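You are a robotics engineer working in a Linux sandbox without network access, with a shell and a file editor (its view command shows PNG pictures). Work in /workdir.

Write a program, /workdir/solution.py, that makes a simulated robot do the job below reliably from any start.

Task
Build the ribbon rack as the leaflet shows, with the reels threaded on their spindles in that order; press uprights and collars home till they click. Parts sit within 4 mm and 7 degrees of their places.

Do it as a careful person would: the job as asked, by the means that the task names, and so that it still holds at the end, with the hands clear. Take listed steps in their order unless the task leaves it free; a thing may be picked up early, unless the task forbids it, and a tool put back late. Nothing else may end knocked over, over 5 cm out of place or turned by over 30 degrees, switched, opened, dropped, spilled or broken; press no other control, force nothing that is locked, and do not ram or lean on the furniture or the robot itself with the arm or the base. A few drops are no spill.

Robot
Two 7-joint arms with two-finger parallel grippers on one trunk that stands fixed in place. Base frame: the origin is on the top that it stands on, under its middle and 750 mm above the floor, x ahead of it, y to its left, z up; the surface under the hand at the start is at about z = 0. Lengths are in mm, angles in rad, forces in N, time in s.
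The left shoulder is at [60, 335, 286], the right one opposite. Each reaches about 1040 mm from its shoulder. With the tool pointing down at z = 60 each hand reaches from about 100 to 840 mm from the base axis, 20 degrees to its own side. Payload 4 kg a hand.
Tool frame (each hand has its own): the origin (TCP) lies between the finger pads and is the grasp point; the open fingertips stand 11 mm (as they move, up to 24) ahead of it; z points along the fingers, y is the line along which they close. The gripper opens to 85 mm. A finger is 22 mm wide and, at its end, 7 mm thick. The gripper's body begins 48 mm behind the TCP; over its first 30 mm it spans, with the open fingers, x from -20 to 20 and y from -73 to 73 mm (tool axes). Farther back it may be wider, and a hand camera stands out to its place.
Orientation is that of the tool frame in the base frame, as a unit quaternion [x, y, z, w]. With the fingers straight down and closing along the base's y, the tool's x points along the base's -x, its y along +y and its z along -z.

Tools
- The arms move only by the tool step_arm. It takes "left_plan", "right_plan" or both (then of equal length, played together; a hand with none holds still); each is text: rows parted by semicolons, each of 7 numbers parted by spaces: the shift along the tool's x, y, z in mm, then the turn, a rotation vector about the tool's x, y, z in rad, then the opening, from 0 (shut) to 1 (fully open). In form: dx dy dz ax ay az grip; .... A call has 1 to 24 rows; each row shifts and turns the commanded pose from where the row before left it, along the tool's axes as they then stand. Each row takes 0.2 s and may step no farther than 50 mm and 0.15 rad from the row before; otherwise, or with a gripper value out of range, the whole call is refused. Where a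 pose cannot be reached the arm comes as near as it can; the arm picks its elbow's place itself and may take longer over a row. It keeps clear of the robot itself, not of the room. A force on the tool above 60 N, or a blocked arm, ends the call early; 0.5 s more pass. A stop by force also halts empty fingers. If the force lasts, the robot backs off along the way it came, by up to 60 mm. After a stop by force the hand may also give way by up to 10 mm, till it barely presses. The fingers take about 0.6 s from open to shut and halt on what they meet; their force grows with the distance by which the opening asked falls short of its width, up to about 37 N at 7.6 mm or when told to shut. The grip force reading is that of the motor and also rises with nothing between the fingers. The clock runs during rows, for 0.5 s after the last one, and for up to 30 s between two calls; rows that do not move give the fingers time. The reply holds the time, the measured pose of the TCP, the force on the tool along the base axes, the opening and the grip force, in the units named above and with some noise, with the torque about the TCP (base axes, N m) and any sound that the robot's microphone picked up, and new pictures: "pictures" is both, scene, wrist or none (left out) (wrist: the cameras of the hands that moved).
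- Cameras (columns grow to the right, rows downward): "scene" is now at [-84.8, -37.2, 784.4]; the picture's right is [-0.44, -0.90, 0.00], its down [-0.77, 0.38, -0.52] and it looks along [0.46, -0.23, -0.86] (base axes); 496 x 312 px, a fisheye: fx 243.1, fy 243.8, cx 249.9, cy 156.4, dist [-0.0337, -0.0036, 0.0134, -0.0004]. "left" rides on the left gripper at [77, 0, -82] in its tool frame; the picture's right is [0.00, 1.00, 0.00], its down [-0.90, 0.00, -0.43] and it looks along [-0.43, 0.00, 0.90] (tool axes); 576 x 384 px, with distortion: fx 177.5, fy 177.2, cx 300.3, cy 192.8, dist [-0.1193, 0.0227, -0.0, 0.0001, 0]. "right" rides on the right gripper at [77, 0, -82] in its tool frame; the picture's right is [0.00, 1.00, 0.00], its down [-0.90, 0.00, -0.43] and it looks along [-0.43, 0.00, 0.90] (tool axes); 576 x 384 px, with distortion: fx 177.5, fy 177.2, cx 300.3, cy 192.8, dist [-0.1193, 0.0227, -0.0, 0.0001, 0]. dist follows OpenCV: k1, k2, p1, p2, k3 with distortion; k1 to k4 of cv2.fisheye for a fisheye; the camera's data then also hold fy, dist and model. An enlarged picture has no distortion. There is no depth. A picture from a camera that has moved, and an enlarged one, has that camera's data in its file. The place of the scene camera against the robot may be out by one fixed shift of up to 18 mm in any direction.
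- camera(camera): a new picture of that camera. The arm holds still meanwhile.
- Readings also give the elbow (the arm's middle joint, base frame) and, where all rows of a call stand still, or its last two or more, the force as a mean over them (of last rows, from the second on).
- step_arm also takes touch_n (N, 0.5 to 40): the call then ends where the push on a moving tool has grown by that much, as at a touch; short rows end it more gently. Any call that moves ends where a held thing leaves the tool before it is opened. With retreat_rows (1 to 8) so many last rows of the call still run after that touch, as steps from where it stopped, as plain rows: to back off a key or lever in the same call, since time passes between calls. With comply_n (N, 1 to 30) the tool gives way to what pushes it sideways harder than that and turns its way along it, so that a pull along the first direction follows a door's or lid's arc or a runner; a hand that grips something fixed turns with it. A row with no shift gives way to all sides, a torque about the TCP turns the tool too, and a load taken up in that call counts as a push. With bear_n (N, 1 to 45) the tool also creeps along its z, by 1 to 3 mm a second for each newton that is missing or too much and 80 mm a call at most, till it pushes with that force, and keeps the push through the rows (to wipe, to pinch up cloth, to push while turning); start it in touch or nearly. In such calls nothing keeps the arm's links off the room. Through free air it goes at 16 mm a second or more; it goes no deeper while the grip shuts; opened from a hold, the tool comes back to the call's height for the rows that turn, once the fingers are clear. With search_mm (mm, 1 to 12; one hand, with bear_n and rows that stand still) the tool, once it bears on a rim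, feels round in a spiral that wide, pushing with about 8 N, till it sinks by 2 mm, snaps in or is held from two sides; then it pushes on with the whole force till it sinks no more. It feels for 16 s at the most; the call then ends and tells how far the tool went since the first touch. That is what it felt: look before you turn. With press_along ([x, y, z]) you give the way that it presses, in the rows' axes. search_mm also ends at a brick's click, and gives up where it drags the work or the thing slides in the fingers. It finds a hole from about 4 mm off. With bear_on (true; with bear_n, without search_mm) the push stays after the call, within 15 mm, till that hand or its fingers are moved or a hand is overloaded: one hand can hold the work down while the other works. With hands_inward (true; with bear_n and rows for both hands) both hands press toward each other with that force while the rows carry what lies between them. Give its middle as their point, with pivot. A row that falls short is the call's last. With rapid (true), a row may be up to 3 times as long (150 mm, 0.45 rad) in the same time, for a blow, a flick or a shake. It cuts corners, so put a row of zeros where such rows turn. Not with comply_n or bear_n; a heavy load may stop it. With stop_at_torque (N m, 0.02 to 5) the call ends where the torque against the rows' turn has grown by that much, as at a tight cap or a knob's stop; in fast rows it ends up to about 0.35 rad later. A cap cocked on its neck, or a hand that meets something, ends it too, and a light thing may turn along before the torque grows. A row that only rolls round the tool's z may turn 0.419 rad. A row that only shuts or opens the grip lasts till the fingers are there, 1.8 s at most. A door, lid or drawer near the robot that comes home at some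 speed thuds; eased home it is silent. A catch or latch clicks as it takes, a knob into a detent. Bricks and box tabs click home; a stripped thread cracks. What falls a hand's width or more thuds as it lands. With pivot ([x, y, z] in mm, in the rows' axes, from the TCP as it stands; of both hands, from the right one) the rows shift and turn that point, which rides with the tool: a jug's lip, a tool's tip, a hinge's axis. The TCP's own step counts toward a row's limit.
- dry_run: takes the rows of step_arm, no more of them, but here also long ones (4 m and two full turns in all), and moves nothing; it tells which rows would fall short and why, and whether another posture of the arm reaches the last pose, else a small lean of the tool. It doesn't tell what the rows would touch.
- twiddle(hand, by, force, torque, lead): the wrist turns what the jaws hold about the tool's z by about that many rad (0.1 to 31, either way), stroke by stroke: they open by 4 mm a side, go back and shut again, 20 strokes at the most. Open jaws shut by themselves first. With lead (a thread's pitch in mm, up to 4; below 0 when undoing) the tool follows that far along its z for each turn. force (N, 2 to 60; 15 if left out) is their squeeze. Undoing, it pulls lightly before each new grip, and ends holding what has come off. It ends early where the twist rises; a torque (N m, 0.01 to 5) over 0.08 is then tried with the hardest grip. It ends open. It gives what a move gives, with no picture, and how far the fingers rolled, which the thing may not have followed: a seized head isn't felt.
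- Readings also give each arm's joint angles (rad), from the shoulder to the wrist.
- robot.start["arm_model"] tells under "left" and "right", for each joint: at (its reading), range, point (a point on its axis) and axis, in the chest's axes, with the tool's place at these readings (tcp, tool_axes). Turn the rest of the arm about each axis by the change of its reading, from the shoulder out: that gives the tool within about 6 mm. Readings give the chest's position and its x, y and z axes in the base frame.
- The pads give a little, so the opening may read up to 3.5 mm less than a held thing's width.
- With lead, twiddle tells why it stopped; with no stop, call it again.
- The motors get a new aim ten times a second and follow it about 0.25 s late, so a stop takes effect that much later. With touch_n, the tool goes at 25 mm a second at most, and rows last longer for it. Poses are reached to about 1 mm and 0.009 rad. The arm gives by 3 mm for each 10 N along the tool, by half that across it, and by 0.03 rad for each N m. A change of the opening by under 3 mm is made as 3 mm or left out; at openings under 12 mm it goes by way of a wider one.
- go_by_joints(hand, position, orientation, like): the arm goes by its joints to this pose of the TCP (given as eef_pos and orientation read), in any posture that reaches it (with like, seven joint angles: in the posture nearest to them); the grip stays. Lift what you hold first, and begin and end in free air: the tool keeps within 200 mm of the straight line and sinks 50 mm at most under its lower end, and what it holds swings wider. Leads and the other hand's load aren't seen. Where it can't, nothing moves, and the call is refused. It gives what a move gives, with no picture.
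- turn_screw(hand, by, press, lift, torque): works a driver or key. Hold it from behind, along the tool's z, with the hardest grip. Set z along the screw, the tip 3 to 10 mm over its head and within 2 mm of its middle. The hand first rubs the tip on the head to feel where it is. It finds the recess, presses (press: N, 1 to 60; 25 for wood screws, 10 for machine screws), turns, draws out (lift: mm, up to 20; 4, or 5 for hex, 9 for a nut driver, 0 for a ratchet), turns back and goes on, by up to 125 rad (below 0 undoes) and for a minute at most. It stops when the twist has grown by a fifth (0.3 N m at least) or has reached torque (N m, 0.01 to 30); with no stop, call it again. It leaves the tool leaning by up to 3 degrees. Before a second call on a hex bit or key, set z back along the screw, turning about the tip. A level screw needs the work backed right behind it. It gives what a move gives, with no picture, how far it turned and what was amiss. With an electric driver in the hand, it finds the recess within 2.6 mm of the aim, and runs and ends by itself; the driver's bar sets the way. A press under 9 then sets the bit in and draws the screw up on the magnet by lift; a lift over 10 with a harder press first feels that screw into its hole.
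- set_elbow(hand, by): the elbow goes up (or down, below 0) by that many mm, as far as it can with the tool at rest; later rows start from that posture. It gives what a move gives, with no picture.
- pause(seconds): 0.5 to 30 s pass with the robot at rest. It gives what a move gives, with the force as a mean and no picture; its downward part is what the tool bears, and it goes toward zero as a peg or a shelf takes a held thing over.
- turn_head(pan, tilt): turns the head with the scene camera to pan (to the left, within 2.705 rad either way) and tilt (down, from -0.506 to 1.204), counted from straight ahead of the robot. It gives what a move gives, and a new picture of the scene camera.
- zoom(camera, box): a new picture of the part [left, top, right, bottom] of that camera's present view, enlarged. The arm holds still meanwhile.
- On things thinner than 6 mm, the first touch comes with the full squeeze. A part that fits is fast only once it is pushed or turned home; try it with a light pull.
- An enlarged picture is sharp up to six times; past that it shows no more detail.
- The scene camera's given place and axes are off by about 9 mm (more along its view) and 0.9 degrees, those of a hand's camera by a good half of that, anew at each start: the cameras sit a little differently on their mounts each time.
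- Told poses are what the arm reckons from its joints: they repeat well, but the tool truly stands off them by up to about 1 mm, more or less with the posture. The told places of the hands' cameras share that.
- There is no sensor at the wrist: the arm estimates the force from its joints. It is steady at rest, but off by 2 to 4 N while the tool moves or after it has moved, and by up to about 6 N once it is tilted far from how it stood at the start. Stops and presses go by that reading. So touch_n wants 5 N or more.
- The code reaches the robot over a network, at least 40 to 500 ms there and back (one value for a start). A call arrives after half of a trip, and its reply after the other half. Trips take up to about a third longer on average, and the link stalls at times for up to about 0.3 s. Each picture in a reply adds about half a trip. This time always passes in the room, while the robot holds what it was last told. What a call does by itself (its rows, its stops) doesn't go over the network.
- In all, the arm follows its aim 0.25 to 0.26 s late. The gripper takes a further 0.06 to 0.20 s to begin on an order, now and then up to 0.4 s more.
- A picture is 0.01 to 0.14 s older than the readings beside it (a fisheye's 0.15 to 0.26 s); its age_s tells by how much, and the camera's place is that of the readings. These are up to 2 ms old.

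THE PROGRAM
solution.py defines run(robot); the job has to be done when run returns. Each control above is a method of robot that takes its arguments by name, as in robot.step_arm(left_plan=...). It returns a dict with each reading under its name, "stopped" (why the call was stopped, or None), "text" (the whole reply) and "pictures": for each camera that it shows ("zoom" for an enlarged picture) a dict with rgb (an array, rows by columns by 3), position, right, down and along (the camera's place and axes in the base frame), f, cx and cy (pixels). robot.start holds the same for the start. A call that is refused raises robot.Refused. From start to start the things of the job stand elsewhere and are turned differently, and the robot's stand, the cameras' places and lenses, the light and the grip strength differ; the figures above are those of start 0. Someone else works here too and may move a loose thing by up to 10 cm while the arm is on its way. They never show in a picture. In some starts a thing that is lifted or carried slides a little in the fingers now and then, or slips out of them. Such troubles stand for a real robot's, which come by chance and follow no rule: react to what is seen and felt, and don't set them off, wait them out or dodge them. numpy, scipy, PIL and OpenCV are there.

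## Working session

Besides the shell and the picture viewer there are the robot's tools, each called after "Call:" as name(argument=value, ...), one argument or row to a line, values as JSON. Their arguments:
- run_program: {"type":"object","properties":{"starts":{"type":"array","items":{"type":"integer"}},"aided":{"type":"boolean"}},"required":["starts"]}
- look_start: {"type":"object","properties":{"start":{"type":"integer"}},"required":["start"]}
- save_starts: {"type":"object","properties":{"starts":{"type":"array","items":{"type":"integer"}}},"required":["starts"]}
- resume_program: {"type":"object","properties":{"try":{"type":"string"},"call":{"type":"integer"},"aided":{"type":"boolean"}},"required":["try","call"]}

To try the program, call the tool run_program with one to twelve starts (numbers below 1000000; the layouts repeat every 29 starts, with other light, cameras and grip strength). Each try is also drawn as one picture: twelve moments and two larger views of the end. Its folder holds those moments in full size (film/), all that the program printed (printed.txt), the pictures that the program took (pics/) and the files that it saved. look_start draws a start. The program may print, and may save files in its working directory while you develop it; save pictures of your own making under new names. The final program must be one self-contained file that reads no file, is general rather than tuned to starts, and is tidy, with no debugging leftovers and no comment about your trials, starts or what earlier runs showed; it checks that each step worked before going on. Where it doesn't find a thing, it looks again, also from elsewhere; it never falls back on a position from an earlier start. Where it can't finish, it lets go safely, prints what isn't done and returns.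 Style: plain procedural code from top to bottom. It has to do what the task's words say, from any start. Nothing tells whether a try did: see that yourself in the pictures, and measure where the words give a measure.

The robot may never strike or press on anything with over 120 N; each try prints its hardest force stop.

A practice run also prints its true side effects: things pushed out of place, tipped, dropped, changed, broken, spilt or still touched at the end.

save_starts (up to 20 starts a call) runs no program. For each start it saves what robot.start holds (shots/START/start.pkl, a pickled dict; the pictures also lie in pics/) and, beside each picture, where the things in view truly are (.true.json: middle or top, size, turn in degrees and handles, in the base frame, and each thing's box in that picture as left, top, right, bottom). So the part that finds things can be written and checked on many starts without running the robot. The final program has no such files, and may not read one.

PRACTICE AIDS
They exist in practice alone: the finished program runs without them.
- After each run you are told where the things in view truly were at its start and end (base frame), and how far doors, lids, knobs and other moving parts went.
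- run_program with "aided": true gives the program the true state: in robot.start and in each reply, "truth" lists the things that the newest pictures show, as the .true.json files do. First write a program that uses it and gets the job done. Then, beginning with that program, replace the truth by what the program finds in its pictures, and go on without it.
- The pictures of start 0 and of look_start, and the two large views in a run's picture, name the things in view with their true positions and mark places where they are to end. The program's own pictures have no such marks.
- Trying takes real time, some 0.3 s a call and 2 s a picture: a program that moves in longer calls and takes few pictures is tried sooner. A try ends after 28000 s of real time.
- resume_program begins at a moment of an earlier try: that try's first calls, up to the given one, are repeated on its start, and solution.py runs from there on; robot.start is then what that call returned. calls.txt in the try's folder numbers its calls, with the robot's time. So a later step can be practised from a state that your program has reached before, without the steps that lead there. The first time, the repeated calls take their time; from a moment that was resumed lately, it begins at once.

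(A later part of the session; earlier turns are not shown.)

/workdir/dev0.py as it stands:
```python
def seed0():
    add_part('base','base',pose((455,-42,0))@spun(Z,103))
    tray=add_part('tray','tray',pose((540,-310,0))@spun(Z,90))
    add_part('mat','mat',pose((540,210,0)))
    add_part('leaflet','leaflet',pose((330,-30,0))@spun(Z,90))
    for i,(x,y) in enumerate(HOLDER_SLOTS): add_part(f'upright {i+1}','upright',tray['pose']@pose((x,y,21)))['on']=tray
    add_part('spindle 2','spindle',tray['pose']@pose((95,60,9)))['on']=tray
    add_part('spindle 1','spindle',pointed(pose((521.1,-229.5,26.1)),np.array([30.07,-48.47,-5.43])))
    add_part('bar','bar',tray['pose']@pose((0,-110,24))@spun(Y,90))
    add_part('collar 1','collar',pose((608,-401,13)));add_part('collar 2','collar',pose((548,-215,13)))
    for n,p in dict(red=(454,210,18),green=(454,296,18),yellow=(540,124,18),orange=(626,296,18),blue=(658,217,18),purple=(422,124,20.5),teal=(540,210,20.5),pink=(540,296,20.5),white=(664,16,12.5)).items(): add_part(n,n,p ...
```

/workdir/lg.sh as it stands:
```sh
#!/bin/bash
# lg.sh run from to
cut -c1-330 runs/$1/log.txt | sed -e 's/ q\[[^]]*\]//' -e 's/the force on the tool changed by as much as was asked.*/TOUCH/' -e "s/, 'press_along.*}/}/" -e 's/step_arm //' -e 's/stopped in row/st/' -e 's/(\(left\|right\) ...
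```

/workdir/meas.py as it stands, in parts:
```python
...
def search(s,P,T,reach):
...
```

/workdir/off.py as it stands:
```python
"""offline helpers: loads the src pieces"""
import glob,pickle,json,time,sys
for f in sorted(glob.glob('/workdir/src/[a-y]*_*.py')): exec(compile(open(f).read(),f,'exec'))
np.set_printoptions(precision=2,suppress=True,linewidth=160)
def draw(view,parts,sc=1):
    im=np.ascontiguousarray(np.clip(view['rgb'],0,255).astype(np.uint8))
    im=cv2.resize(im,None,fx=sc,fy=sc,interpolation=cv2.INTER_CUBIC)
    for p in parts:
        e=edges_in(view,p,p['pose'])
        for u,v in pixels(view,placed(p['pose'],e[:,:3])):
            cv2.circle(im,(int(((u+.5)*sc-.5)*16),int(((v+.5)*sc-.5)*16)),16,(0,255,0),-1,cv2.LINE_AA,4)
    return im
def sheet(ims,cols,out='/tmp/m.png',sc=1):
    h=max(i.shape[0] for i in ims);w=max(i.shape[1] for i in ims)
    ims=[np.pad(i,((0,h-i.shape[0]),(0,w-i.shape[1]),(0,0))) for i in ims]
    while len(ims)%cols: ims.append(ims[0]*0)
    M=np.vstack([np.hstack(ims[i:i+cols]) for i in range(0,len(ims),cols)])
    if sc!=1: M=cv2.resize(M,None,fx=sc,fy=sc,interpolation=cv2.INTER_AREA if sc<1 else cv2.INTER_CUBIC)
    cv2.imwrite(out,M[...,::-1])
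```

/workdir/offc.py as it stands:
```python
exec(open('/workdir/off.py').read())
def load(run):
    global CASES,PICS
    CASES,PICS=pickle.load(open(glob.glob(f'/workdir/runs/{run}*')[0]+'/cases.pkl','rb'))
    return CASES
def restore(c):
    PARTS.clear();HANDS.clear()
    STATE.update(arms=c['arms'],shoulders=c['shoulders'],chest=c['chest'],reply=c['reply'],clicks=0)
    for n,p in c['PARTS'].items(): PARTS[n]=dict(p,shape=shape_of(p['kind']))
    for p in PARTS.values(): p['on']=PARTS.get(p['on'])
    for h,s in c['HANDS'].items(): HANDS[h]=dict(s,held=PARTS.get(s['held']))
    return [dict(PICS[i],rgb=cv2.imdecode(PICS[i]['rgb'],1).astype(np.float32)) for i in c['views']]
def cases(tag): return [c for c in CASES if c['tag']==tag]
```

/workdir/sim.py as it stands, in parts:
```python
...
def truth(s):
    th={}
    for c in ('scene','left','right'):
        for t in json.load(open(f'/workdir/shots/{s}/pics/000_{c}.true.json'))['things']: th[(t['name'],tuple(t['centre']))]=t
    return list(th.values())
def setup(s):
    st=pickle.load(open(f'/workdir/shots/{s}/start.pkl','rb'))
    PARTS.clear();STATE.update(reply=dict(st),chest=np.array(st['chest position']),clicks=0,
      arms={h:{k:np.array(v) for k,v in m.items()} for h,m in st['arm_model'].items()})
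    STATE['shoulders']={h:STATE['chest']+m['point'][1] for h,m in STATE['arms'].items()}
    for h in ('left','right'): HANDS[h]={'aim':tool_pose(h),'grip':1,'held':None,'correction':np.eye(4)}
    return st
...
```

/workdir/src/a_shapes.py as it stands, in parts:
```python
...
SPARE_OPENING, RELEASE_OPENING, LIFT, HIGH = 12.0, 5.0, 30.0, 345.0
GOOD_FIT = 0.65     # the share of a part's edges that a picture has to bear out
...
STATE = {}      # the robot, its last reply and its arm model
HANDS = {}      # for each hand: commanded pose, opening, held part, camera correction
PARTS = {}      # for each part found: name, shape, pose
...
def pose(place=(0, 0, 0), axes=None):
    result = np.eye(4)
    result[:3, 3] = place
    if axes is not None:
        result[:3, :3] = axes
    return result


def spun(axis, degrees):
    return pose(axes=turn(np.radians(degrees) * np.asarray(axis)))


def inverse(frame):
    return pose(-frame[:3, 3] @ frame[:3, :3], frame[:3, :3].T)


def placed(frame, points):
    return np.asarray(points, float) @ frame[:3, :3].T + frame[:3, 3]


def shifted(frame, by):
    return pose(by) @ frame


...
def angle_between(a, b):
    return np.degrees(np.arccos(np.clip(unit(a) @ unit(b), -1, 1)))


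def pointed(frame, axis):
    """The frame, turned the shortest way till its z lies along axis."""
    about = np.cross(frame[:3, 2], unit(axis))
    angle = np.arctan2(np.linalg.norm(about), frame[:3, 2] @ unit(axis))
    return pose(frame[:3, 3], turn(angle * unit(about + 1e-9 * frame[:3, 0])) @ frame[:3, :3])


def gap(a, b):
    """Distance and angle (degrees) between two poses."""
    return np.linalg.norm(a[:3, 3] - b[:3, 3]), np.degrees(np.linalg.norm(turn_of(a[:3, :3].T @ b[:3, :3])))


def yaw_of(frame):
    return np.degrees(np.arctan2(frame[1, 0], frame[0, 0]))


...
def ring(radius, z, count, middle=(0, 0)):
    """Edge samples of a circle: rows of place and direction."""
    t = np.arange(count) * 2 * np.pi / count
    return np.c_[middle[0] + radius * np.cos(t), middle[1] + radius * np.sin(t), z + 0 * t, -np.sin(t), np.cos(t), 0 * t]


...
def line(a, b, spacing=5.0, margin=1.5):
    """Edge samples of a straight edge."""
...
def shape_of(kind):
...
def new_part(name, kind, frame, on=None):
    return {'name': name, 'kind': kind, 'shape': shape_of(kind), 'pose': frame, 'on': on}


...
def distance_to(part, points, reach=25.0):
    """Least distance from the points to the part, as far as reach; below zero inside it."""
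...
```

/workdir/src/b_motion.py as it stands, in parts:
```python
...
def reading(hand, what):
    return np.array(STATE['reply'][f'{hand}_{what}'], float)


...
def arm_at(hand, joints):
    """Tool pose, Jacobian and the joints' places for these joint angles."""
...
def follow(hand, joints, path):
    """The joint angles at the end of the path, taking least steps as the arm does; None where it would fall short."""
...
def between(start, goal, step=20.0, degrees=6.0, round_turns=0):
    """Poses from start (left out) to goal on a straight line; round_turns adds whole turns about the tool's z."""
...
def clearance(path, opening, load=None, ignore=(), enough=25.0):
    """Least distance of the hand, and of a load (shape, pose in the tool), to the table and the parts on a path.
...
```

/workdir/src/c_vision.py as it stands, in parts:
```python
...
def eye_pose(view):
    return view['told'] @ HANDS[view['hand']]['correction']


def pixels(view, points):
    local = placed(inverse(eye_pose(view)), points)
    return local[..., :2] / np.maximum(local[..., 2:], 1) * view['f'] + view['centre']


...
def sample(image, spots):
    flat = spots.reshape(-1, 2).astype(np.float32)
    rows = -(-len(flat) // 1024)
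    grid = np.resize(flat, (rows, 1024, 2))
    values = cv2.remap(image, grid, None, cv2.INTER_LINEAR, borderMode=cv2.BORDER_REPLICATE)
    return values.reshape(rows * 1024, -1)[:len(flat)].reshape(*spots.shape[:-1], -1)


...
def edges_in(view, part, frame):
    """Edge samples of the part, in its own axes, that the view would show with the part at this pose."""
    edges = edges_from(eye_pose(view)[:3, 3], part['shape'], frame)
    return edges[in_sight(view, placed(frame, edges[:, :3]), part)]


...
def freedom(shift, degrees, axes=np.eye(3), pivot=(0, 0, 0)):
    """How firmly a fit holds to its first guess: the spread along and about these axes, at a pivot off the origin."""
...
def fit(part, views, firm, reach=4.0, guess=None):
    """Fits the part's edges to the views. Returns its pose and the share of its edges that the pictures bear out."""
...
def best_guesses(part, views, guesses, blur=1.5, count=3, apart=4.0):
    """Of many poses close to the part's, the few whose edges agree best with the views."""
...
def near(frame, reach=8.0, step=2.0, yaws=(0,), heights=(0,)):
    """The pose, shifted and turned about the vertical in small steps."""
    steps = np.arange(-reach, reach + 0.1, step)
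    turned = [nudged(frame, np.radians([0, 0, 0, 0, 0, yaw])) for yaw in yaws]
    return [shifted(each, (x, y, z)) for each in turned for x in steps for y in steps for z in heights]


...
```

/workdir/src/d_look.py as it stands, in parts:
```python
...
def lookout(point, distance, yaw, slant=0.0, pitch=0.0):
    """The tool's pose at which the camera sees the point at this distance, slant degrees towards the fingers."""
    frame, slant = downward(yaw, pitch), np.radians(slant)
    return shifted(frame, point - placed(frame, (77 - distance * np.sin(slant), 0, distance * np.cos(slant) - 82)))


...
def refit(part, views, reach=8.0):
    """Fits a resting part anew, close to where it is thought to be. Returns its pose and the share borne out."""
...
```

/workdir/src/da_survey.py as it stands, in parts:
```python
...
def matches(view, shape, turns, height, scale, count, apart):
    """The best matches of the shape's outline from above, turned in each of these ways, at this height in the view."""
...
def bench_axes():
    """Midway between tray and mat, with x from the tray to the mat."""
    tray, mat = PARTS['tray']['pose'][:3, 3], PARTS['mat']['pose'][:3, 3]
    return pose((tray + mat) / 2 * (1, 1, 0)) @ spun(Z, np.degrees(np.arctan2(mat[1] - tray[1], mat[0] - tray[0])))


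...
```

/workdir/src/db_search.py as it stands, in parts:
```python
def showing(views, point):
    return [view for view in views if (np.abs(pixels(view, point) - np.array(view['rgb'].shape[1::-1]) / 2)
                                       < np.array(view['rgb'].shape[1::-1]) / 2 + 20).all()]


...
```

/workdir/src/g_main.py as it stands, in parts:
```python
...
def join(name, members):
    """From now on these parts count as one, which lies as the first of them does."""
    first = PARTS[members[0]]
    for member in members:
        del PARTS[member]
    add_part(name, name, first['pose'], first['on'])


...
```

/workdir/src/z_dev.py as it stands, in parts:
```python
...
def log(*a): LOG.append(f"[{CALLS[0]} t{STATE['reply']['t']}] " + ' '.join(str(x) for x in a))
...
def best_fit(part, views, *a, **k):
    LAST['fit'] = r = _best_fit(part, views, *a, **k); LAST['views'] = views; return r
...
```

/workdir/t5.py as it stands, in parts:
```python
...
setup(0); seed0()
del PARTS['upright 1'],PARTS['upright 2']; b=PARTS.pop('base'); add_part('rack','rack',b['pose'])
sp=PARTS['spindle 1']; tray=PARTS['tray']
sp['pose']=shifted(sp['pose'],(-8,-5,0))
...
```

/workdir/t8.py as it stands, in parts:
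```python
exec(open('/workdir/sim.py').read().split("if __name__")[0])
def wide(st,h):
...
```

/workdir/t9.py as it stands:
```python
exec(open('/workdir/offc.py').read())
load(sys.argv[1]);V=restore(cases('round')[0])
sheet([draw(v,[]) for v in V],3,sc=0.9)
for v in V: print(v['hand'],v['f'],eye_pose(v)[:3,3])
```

View /tmp/m.png

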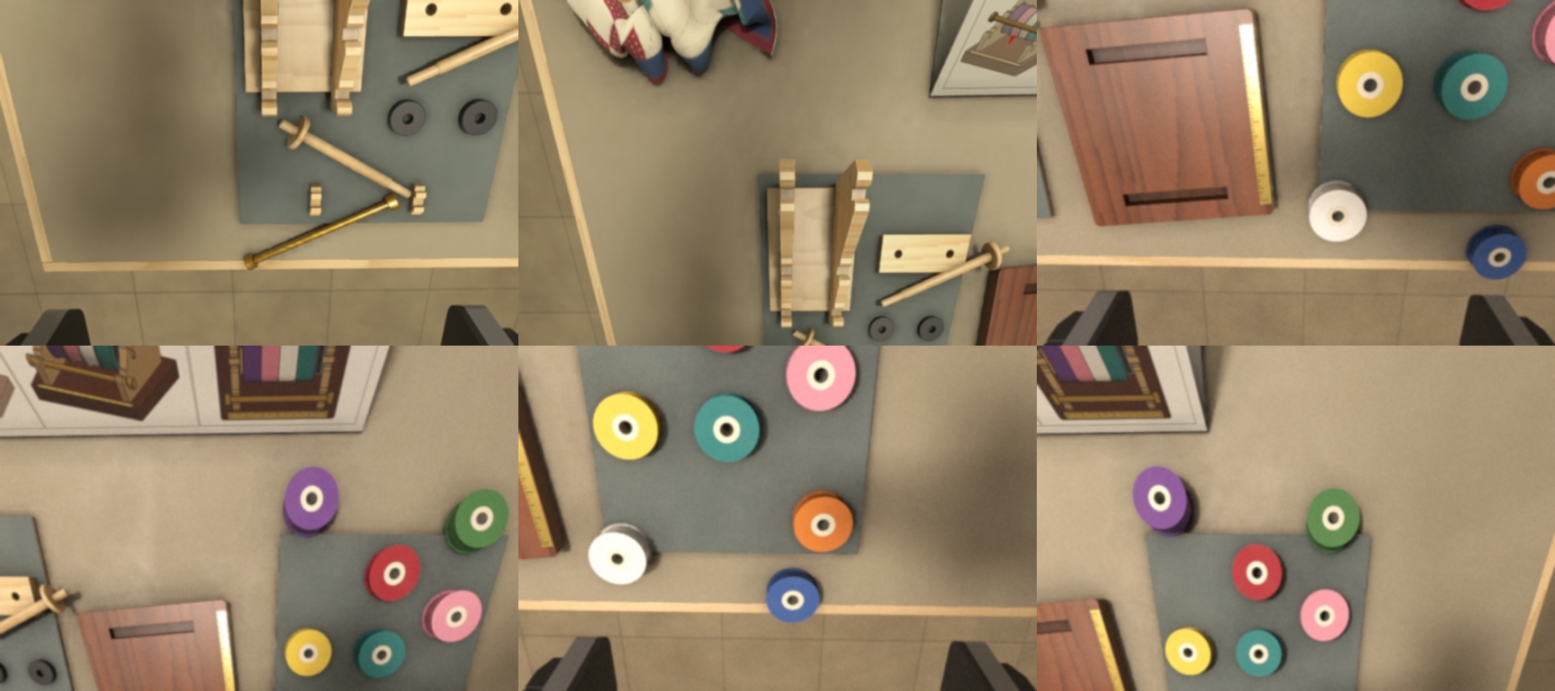

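```bash
cd /workdir; ./lg.sh 017_start18 40 60; cat > t11.py <<'EOF'
exec(open('/workdir/offc.py').read())
load('017_start18');V=restore(cases('round')[0])
for c,k in (((540,124,18),'red'),((540,210,20.5),'teal'),((454,210,18),'red'),((626,296,18),'red')):
    p=new_part('a',k,pose(c))
    for i,v in enumerate(V):
        if showing([v],np.array(c)):
            f,s=best_fit(p,[v],freedom((10,10,0.01),0.01),best_guesses(p,[v],near(p['pose'],8,1),1))
            f2,s2=fit(p,[v],freedom((10,10,20),10),2,f)
            print(c,i,(f[:3,3]-c).round(1),round(s,2),(f2[:3,3]-c).round(1),round(s2,2))
EOF
python3 t11.py
```

```text
  40 right 10r  t83.6 p[567.3, -18.3, 219.3] e[ 0.1 -0.1  0. ] F[-1.4, 0.8, 1.2] w85.2 
[41 t83.6] camera 2 right True [0.  0.1 7. ] [0.3 5.8 1.6]
[41 t83.6] fit 0 k3 c41 rest tray 0.73 d[-3.3  5.7 -0.1] r[ 0.  -0.  -0.9] at [ 533.5 -309.1   -0.1]
[41 t83.6] fit 1 k4 c41 rest mat 0.75 d[ 1.8  3.3 -0.2] r[ 0.   0.  -0.3] at [536.2 210.   -0.2]
[41 t83.6] fit 2 k5 c41 rest leaflet 0.69 d[ 3.2 12.  -0. ] r[ 0.  -0.   0.2] at [329.1 -40.5   3.4]
  42 right 15r  t89.6 p[542.4, -409.7, 344.9] e[ 0.  -0.1 -0.1] F[-1.9, 0.8, -0.3] w85.2 
  45 right 19r  t95.1 p[490.1, -487.1, 345.0] e[ 0.3 -0.3  0. ] F[-2.6, 0.7, -1.1] w85.2 
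  46 right 18r  t99.5 p[440.9, -560.2, 344.8] e[ 0.9 -0.2 -0.2] F[-0.1, 1.7, -1.1] w85.2 
  47 right 1r  t100.5 p[439.8, -560.6, 345.2] e[-0.2 -0.6  0.2] F[-0.9, 1.7, -1.4] w85.2 
  48 go_by_joints right 1r  t102.8 p[440.7, -559.8, 344.8] e[ 0.7  0.2 -0.2] F[-0.4, 0.5, 0.5] w85.2 
  49 left 19r  t107.6 p[544.7, 60.2, 344.8] e[-0.1 -0.2 -0.2] F[-0.2, -1.9, -1.5] w85.2 
  52 left 7r  t110.7 p[544.9, 250.5, 344.9] e[-0.9  0.1 -0.1] F[0.4, -0.3, 0.1] w85.2 
[54 t110.7] look_round case 6 6
(540, 124, 18) 2 [0.4 1.4 0. ] 0.96 [0.1 1.2 2. ] 0.97
(540, 124, 18) 3 [0.3 1.3 0. ] 0.93 [0.  1.1 2.4] 0.96
(540, 124, 18) 4 [-2.5  1.7  0. ] 0.95 [-2.6  2.   1.2] 0.95
(540, 124, 18) 5 [-2.7  1.5  0. ] 0.9 [-2.9  2.   1.7] 0.9
(540, 210, 20.5) 2 [1.3 1.6 0. ] 0.98 [1.  1.  1.6] 0.98
(540, 210, 20.5) 3 [1.2 1.3 0. ] 0.98 [0.7 0.4 2.4] 0.97
(540, 210, 20.5) 4 [-1.5  1.6  0. ] 0.95 [-1.6  1.7  0.9] 0.95
(540, 210, 20.5) 5 [-1.6  1.4  0. ] 0.93 [-1.7  1.5  0.9] 0.93
(454, 210, 18) 3 [1.  2.6 0. ] 0.97 [1.1 2.2 1.1] 0.98
(454, 210, 18) 5 [-1.6  2.4  0. ] 0.98 [-1.6  2.6  2.1] 0.99
(626, 296, 18) 2 [ 2.7  0.9 -0. ] 0.99 [ 2.9  1.5 -0.2] 0.98
(626, 296, 18) 4 [-0.3  0.6  0. ] 0.97 [-0.4  0.5  0.6] 0.97
```

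```bash
cd /workdir; cat > src/db_search.py <<'EOF'
def room_under(part):
    """How far the part stands clear of the table and of the other parts; below zero where it would cut into them."""
    skin = placed(part['pose'], part['shape']['skin'])
    return min([skin[:, 2].min()] + [distance_to(other, skin) for other in PARTS.values() if other is not part])


def sightings(kind, views, lying, height, count):
    """Loose parts of this kind that the views may show, with their middles at about this height: share, part and colour."""
    shape = shape_of(kind)
    centred = pose(-(shape['low'] + shape['high']) / 2)
    sides = (90, -90) if kind == 'flat upright' else (90,)
    turns = [spun(Z, yaw) @ spun(Y, side) for side in sides for yaw in range(0, 360, 3)] if lying else [pose()]
    top = 0 if lying else shape['high'][2]
    rough = [(score, shifted(frame @ inverse(centred), height * Z), view) for view in views
             for score, frame in matches(view, shape, [each @ centred for each in turns], height + top, 1.5, count, 20)]
    tried, found, leans = [], [], np.linspace(-0.3, 0.3, 7)
    for _, frame, view in sorted(rough, key=lambda each: -each[0]):
        if len(tried) == count or any(gap(frame, other)[0] < 12 for other in tried):
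            continue
        tried.append(frame)
        ray = frame[:3, 3] + top * Z - eye_pose(view)[:3, 3]
        ray /= ray[2]
        if lying:
            leaned = [pointed(frame, frame[:3, 2] + lean * ray) @ flip @ pose((0, 0, z))
                      for lean in np.linspace(-0.24, 0.24, 13) for flip in (pose(), spun(X, 180)) for z in range(-12, 13, 3)]
        else:
            leaned = [pointed(shifted(frame, top * Z), (x, y, 1)) @ pose(-top * Z) for x in leans for y in leans]
        guesses = [shifted(each, up * ray) @ centred for each in leaned for up in range(-12, 25, 3)]
        part = new_part(kind, kind, frame @ centred)
        part['pose'], share = best_fit(part, [view], freedom(10, 10), best_guesses(part, [view], guesses, 1.0, 5, 3))
        colour = colour_of(view, part)
        raw = part['pose']
        for up in sorted(np.arange(-12, 12.1, 0.5), key=abs):
            if abs(room_under(dict(part, pose=shifted(part['pose'], up * ray))) - 0.2) < 0.5:
                part['pose'] = shifted(part['pose'], up * ray)
                found.append((share, part, colour, raw))
                break
    return sorted(found, key=lambda each: -each[0])


def colour_of(view, part):
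    low, high = part['shape']['low'], part['shape']['high']
    points = line(low * Z, high * Z, 2, 25) if high[2] - low[2] > 50 else ring(0.7 * high[0], high[2], 40)
    return np.median(sample(view['rgb'], pixels(view, placed(part['pose'], points[:, :3]))), axis=0)
EOF
cat > t10.py <<'EOF'
exec(open('/workdir/offc.py').read())
exec(open('/workdir/sim.py').read().split('exec(open')[1].split('\n',1)[1].split('def setup')[0])
def mid(kind,f): s=shape_of(kind); return placed(f,(s['low']+s['high'])/2)
def err(T,name,kind,f,raw):
    m=mid(kind,f);c=[t for t in T if name in t['name']]
    t=min(c,key=lambda t:np.linalg.norm(m-t['centre']));d=m-t['centre']
    tilt=angle_between(f[:3,2],Z)
    return f"{np.round(d).astype(int)}({mid(kind,raw)[2]-t['centre'][2]:.0f}) t{tilt:.0f}/{t['tilt']}" if np.linalg.norm(d)<15 else f"none {m.round()}"
def hsv(c): return tuple(int(x) for x in cv2.cvtColor(np.float32([[c]])/255,cv2.COLOR_RGB2HSV)[0,0]*(1,100,100))
for run in sys.argv[1:]:
    load(run);V=restore(cases('round')[0]);T=truth(int(run.split('start')[1]));print('==',run,len(V),end=' ')
    t=time.time();ns=0
    for n in ('spindle 1','spindle 2','upright 1','upright 2'):
        if n in PARTS:
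            f,s=max((refit(PARTS[n],[v]) for v in V if len(edges_in(v,PARTS[n],PARTS[n]['pose']))>60),key=lambda r:r[1]);print(n,round(s,2),end='; ')
            if s<GOOD_FIT: del PARTS[n]; ns+=n[0]=='s'
            else: PARTS[n]['pose']=f
    print()
    for kind,name,lying,h,count,need in (('spindle','spindle',1,18,6,ns),('bar','bar',1,16,5,1),('red','reel',0,18,14,9),('collar','collar',0,12,8,2)):
        if not need: continue
        t=time.time();r=sightings(kind,V,lying,h,count)
        print(kind,'|'.join(f"{s:.2f} {err(T,name,kind,p['pose'],raw)} {hsv(c)}" for s,p,c,raw in r[:need+1]).replace('  ',' ').replace('[ ','[').replace(', ',','))
        for i,(s,p,c,raw) in enumerate(r[:need]): PARTS[kind+str(i)]=p
EOF
python3 t10.py 017_start18 016_start13 017_start19 > /tmp/a.txt & python3 t10.py 016_start10 016_start6 017_start3 > /tmp/b.txt; wait; cat /tmp/a.txt /tmp/b.txt
```

```text
== 017_start18 6 spindle 1 0.37; spindle 2 0.38; upright 1 0.88; upright 2 0.95; 
spindle 0.96 [-3 -1 3](7) t97/95 (36,41,89)|0.92 [-1 -1 -1](-5) t92/90 (38,36,90)|0.57 none [332. 117. 32.] (35,18,75)
bar 0.89 [-3 0 1](-2) t88/3 (40,71,61)|0.67 none [717. 363. 28.] (33,41,93)
red 1.00 [-2 2 1](2) t1/0 (359,63,78)|0.99 [-1 0 0](-3) t1/0 (221,47,64)|0.99 [0 1 1](1) t9/0 (170,45,58)|0.98 [0 1 1](1) t1/0 (24,74,89)|0.96 [2 5 -2](9) t1/0 (355,35,92)|0.96 [0 3 -1](10) t12/9 (290,39,57)|0.96 [0 3 1](3) t15/13 (101,41,55)|0.96 [0 1 2](3) t3/0 (44,68,89)|0.88 [-1 -1 -2](-1) t1/0 (58,2,99)|0.38 none [286. -499.  13.] (43,25,85)
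collar 1.00 [-2 0 1](-6) t4/0 (38,14,39)|0.92 none [566. -212.  14.] (23,12,31)|0.61 none [295. -539.  8.] (41,26,80)
== 016_start13 8 spindle 1 0.51; spindle 2 0.87; 
spindle 0.98 [-2 1 0](-3) t95/95 (35,47,71)|0.58 none [334. 96. 32.] (43,18,88)
bar 0.82 [-1 0 1](-7) t89/3 (39,76,48)|0.61 none [479. -430.  35.] (49,17,32)
red 1.00 [-1 2 1](1) t0/0 (27,71,100)|1.00 [0 2 2](2) t10/0 (357,23,100)|1.00 [1 1 1](1) t7/0 (167,46,72)|1.00 [1 -1 9](-1) t2/0 (102,41,66)|1.00 [-1 2 0](-2) t0/0 (218,47,76)|0.99 [1 1 -2](5) t2/0 (54,13,100)|0.99 [0 0 0](-1) t11/11 (0,64,87)|0.96 [0 0 2](1) t3/0 (54,64,100)|0.95 [-2 0 0](-5) t4/9 (288,37,72)|0.38 none [554. -221.  18.] (61,14,36)
collar 1.00 [-2 1 0](-1) t1/0 (38,18,32)|0.95 none [570. -213.  14.] (38,12,40)|0.66 none [296. -539.  8.] (39,30,69)
== 017_start19 6 spindle 1 0.33; spindle 2 0.77; upright 1 0.88; upright 2 0.93; 
spindle 0.95 [0 -1 1](-1) t91/92 (37,41,63)|0.57 none [347. 74. 19.] (40,18,62)
bar 0.88 [-5 0 5](1) t86/0 (41,55,62)|0.64 none [482. -429.  39.] (85,12,24)
red 1.00 [1 0 0](-1) t1/0 (46,69,72)|1.00 [1 1 0](-2) t11/10 (359,65,64)|1.00 [3 0 -2](-2) t2/0 (169,48,45)|1.00 [1 2 -1](-1) t3/0 (290,37,48)|1.00 [1 1 0](-2) t0/0 (101,41,47)|1.00 [1 0 0](-2) t11/12 (27,75,69)|0.98 [2 1 -2](3) t2/0 (356,32,72)|0.97 [2 1 0](-0) t10/10 (219,48,32)|0.88 [5 0 -2](2) t12/12 (55,4,73)
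collar 0.96 none [567. -215.  14.] (51,5,36)|0.51 none [299. -539.  10.] (48,19,81)|0.34 none [652. -420.  27.] (99,9,44)
== 016_start10 6 spindle 1 0.91; spindle 2 0.25; 
spindle 0.80 [0 -1 0](11) t91/90 (33,40,87)|0.60 none [725.  9. 14.] (36,34,99)
bar 0.75 [-2 -1 0](-2) t88/2 (37,73,50)|0.65 none [477. -429.  31.] (42,16,28)
red 1.00 [0 0 1](1) t3/0 (47,63,99)|1.00 [0 2 1](-1) t10/0 (351,33,97)|1.00 [-1 0 0](-1) t1/0 (358,65,62)|1.00 [-1 0 0](-2) t1/0 (221,50,63)|1.00 [-1 0 -3](1) t0/0 (174,46,59)|1.00 [-1 0 0](-1) t1/0 (25,72,86)|1.00 [-1 0 3](-2) t7/0 (106,38,56)|0.99 [-1 0 -2](3) t2/0 (283,40,61)|0.85 [2 -2 -2](-4) t2/0 (106,0,99)|0.50 none [559. -196.  21.] (79,6,42)
collar 0.94 [-2 0 1](-4) t2/0 (25,16,25)|0.94 none [570. -215.  13.] (18,7,32)|0.53 none [294. -538.  8.] (35,28,80)
== 016_start6 6 spindle 1 0.44; spindle 2 0.9; 
spindle 0.96 [0 -1 2](-4) t97/99 (32,46,69)|0.63 none [724. -16. 15.] (32,38,83)
bar 0.38 none [553. 229. 31.] (161,7,36)
red 1.00 [1 1 2](2) t11/0 (341,31,75)|1.00 [1 -1 1](2) t2/0 (355,62,57)|1.00 [1 1 0](-1) t0/0 (220,56,61)|1.00 [2 -1 1](1) t7/0 (181,52,47)|1.00 [1 -3 0](-4) t6/0 (270,43,54)|1.00 [-1 0 4](-0) t8/0 (119,35,44)|0.99 [0 1 0](-1) t1/0 (26,69,72)|0.99 [1 0 1](-2) t3/0 (49,60,79)|0.98 [1 -2 -2](6) t2/0 (30,13,93)|0.37 none [557. -325.  20.] (49,8,37)
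collar 1.00 [0 0 1](-3) t4/0 (23,13,30)|0.68 none [295. -637.  8.] (35,25,71)|0.49 none [667. -439.  17.] (52,9,35)
== 017_start3 6 spindle 1 0.95; spindle 2 0.93; upright 1 0.94; upright 2 0.96; 
bar 0.85 [-7 -2 11](3) t95/3 (43,65,60)|0.70 none [350. 53. 36.] (54,9,71)
red 1.00 [-2 0 1](2) t2/0 (357,61,73)|1.00 [-2 1 0](-1) t0/0 (26,71,79)|1.00 [-2 1 1](1) t2/0 (112,38,57)|0.99 [-2 -1 -1](8) t2/0 (275,40,64)|0.99 [-1 0 0](-0) t6/0 (175,49,59)|0.99 [-2 1 2](-0) t3/0 (50,61,99)|0.98 [-2 1 1](2) t0/0 (219,53,61)|0.97 [-1 2 1](2) t9/0 (349,31,95)|0.93 [0 0 -1](7) t17/16 (54,7,79)|0.40 none [300. -493.  20.] (39,6,38)
collar 0.91 none [555. -213.  14.] (68,1,29)|0.78 none [678. -350.  25.] (26,3,19)|0.57 none [296. -538.  8.] (44,18,86)
```

```bash
cd /workdir; cat > t11.py <<'EOF'
exec(open('/workdir/offc.py').read())
load('017_start18');V=restore(cases('round')[0])
spot=bench_axes()@pose((-160,0,0));goal=lookout(spot[:3, 3], (HIGH + 82) / np.cos(np.radians(9)), yaw_of(spot) - 90, 9)
print(goal,clearance([goal],85))
for h in ('left','right'):
    j=reading(h,'joint angles');print(h,j,HANDS[h]['aim'][:3,3])
    for p in between(HANDS[h]['aim'],goal):
        j2=follow(h,j,[p])
        if j2 is None: print('fail',p[:3,3],j,arm_at(h,j)[2]);break
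        j=j2
print({n:p['pose'][:3,3] for n,p in PARTS.items()})
EOF
python3 t11.py; python3 t9.py 016_start6
```

```text
[[  -1.      0.01    0.    543.43]
 [   0.01    1.     -0.   -209.6 ]
 [  -0.      0.     -1.    345.  ]
 [   0.      0.      0.      1.  ]] 25.0
left [-0.4   0.68 -1.2   1.15  0.63  1.68  2.52] [545.79 250.39 345.  ]
fail [544.12 -75.44 345.  ] [ 0.52  0.95 -0.97  0.4   0.8   1.94  2.28] [[ 60.1  329.8  157.6 ]
 [ 62.77 334.5  285.9 ]
 [214.21 255.48 408.89]
 [358.14 169.31 536.06]
 [479.17  19.42 615.66]
 [542.88 -56.05 653.95]
 [542.66 -56.03 486.45]]
right [-1.09  0.44 -0.88  1.33  0.33  1.52  1.82] [ 440. -560.  345.]
{'base': array([580.86, -54.93,   0.  ]), 'tray': array([ 533.55, -309.07,   -0.1 ]), 'mat': array([536.22, 209.96,  -0.21]), 'leaflet': array([329.13, -40.53,   3.36]), 'upright 1': array([ 476.22, -343.54,   20.87]), 'spindle 1': array([ 473.87, -273.51,    8.9 ]), 'upright 2': array([ 475.66, -403.54,   20.85]), 'spindle 2': array([ 474.43, -213.51,    8.92])}
right 501.4 [ 473.03 -509.28  418.63]
right 344.0 [ 473.13 -509.37  418.53]
right 501.6 [474.03 -38.91 418.42]
right 345.4 [474.04 -39.21 418.63]
left 513.4 [475.78 151.15 428.43]
left 357.8 [475.78 151.15 428.43]
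```

View /tmp/m.png

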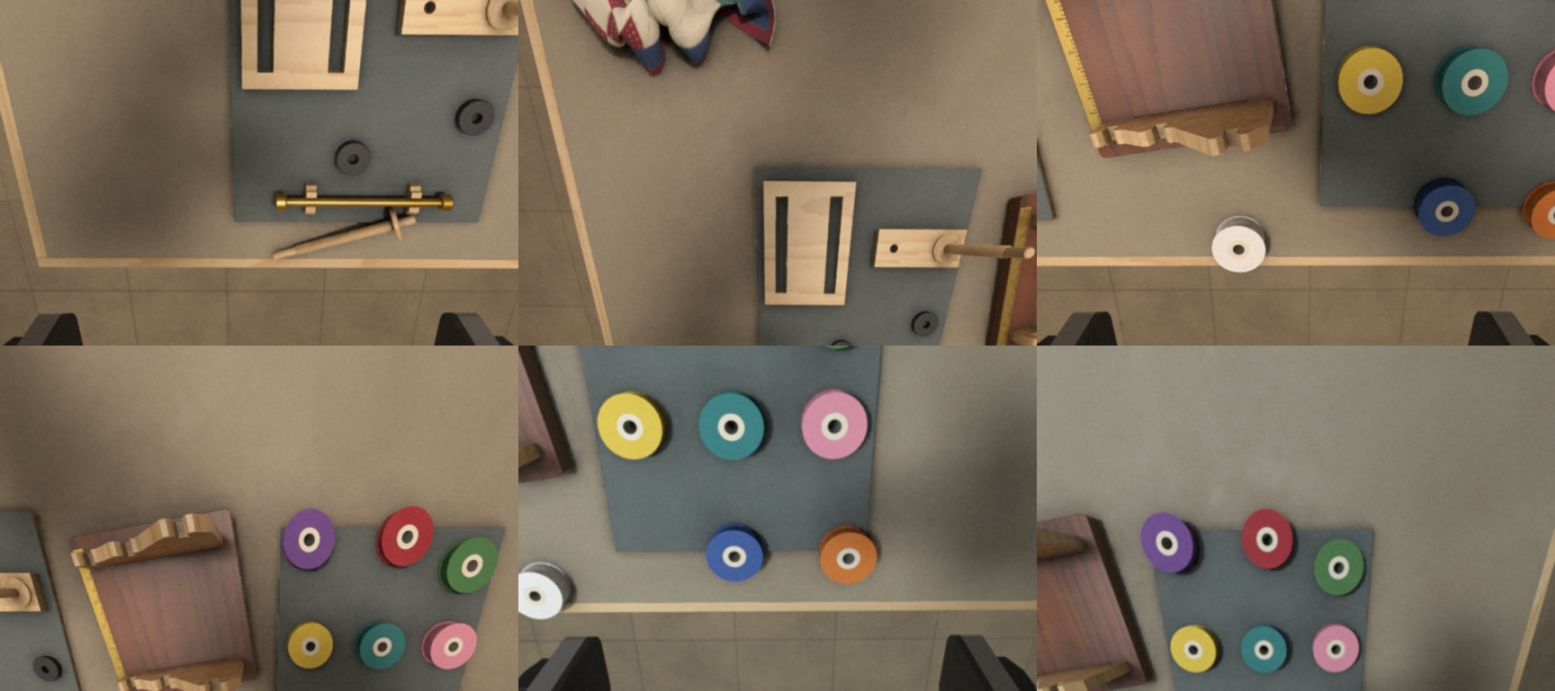

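```bash
cd /workdir; grep "^  42 " runs/017_start18/log.txt; grep "^  4[0-9] " runs/017_start19/log.txt | cut -c1-200; cat > t11.py <<'EOF'
exec(open('/workdir/offc.py').read())
import re
load('017_start18');V=restore(cases('round')[0])
spot=bench_axes()@pose((-160,0,0));goal=lookout(spot[:3, 3], (HIGH + 82) / np.cos(np.radians(9)), yaw_of(spot) - 90, 9)
l=[l for l in open('runs/017_start18/log.txt') if l.startswith('  42 ')][0]
j=np.array(re.search(r' q\[([^]]*)\]',l).group(1).split(),float);h='right'
print(STATE['arms'][h]['range'].T)
for p in between(shifted(goal,(0,-200,0)),goal):
    j2=follow(h,j,[p])
    if j2 is None: print('fail',p[:3,3],j,arm_at(h,j)[2]);break
    j=j2;print(j)
EOF
python3 t11.py
```

```text
  42 step_arm right 15r  t89.6 p[542.4, -409.7, 344.9] e[ 0.  -0.1 -0.1] F[-1.9, 0.8, -0.3] w85.2 q[ 0.1  0.4  0.4  1.2 -0.2  1.5 -2.8] 
  40 step_arm right 10r  t89.3 p[476.7, -17.4, 219.2] e[-0.7 -0.5 -0.1] F[-0.3, -1.2, 1.8] w85.2 q[ 0.6  0.6 -0.   1.4  0.   1.2 -1.9] 
  42 step_arm right 15r  t95.7 p[550.9, -409.7, 345.5] e[ 0.6 -0.   0.5] F[-0.5, -0.1, 0.9] w85.2 q[ 0.1  0.5  0.5  1.2 -0.2  1.6 -2.8] 
  45 step_arm right 18r  t101.5 p[496.0, -485.3, 345.0] e[ 0.8 -0.5  0. ] F[-0.5, 1.3, 1.8] w85.2 q[-0.3  0.4  0.1  1.3 -0.   1.5 -0.4] 
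  46 step_arm right 18r  t106.0 p[441.1, -560.0, 345.3] e[1.1 0.  0.3] F[-1.1, -0.2, 0.3] w85.2 q[-0.7  0.3 -0.3  1.3  0.1  1.5  2. ] 
  47 go_by_joints right 1r  t108.5 p[439.6, -560.3, 344.5] e[-0.4 -0.3 -0.5] F[0.2, -0.2, 1.3] w85.2 q[-1.1  0.4 -0.9  1.3  0.3  1.5  1.8] 
  48 step_arm left 19r  t114.1 p[544.7, 60.3, 345.2] e[-0.3 -0.   0.2] F[0.3, 1.3, 0.6] w85.2 q[ 0.1  0.8 -1.1  0.9  0.7  1.8  2.2] 
[[-3.05 -2.2  -3.05  0.03 -3.05 -2.04 -3.05]
 [ 3.05  2.2   3.05  2.53  3.05  2.04  3.05]]
[ 0.12  0.43  0.42  1.21 -0.17  1.54 -2.88]
[ 0.16  0.43  0.41  1.21 -0.17  1.53 -2.92]
[ 0.19  0.42  0.41  1.22 -0.16  1.53 -2.96]
fail [ 543.43 -336.87  345.  ] [ 0.19  0.42  0.41  1.22 -0.16  1.53 -2.96] [[  60.1  -330.2   157.6 ]
 [  61.12 -335.52  285.9 ]
 [ 147.25 -325.12  477.69]
 [ 233.32 -302.41  668.4 ]
 [ 438.97 -335.47  658.87]
 [ 542.98 -355.25  654.5 ]
 [ 543.05 -355.06  487.  ]]
```

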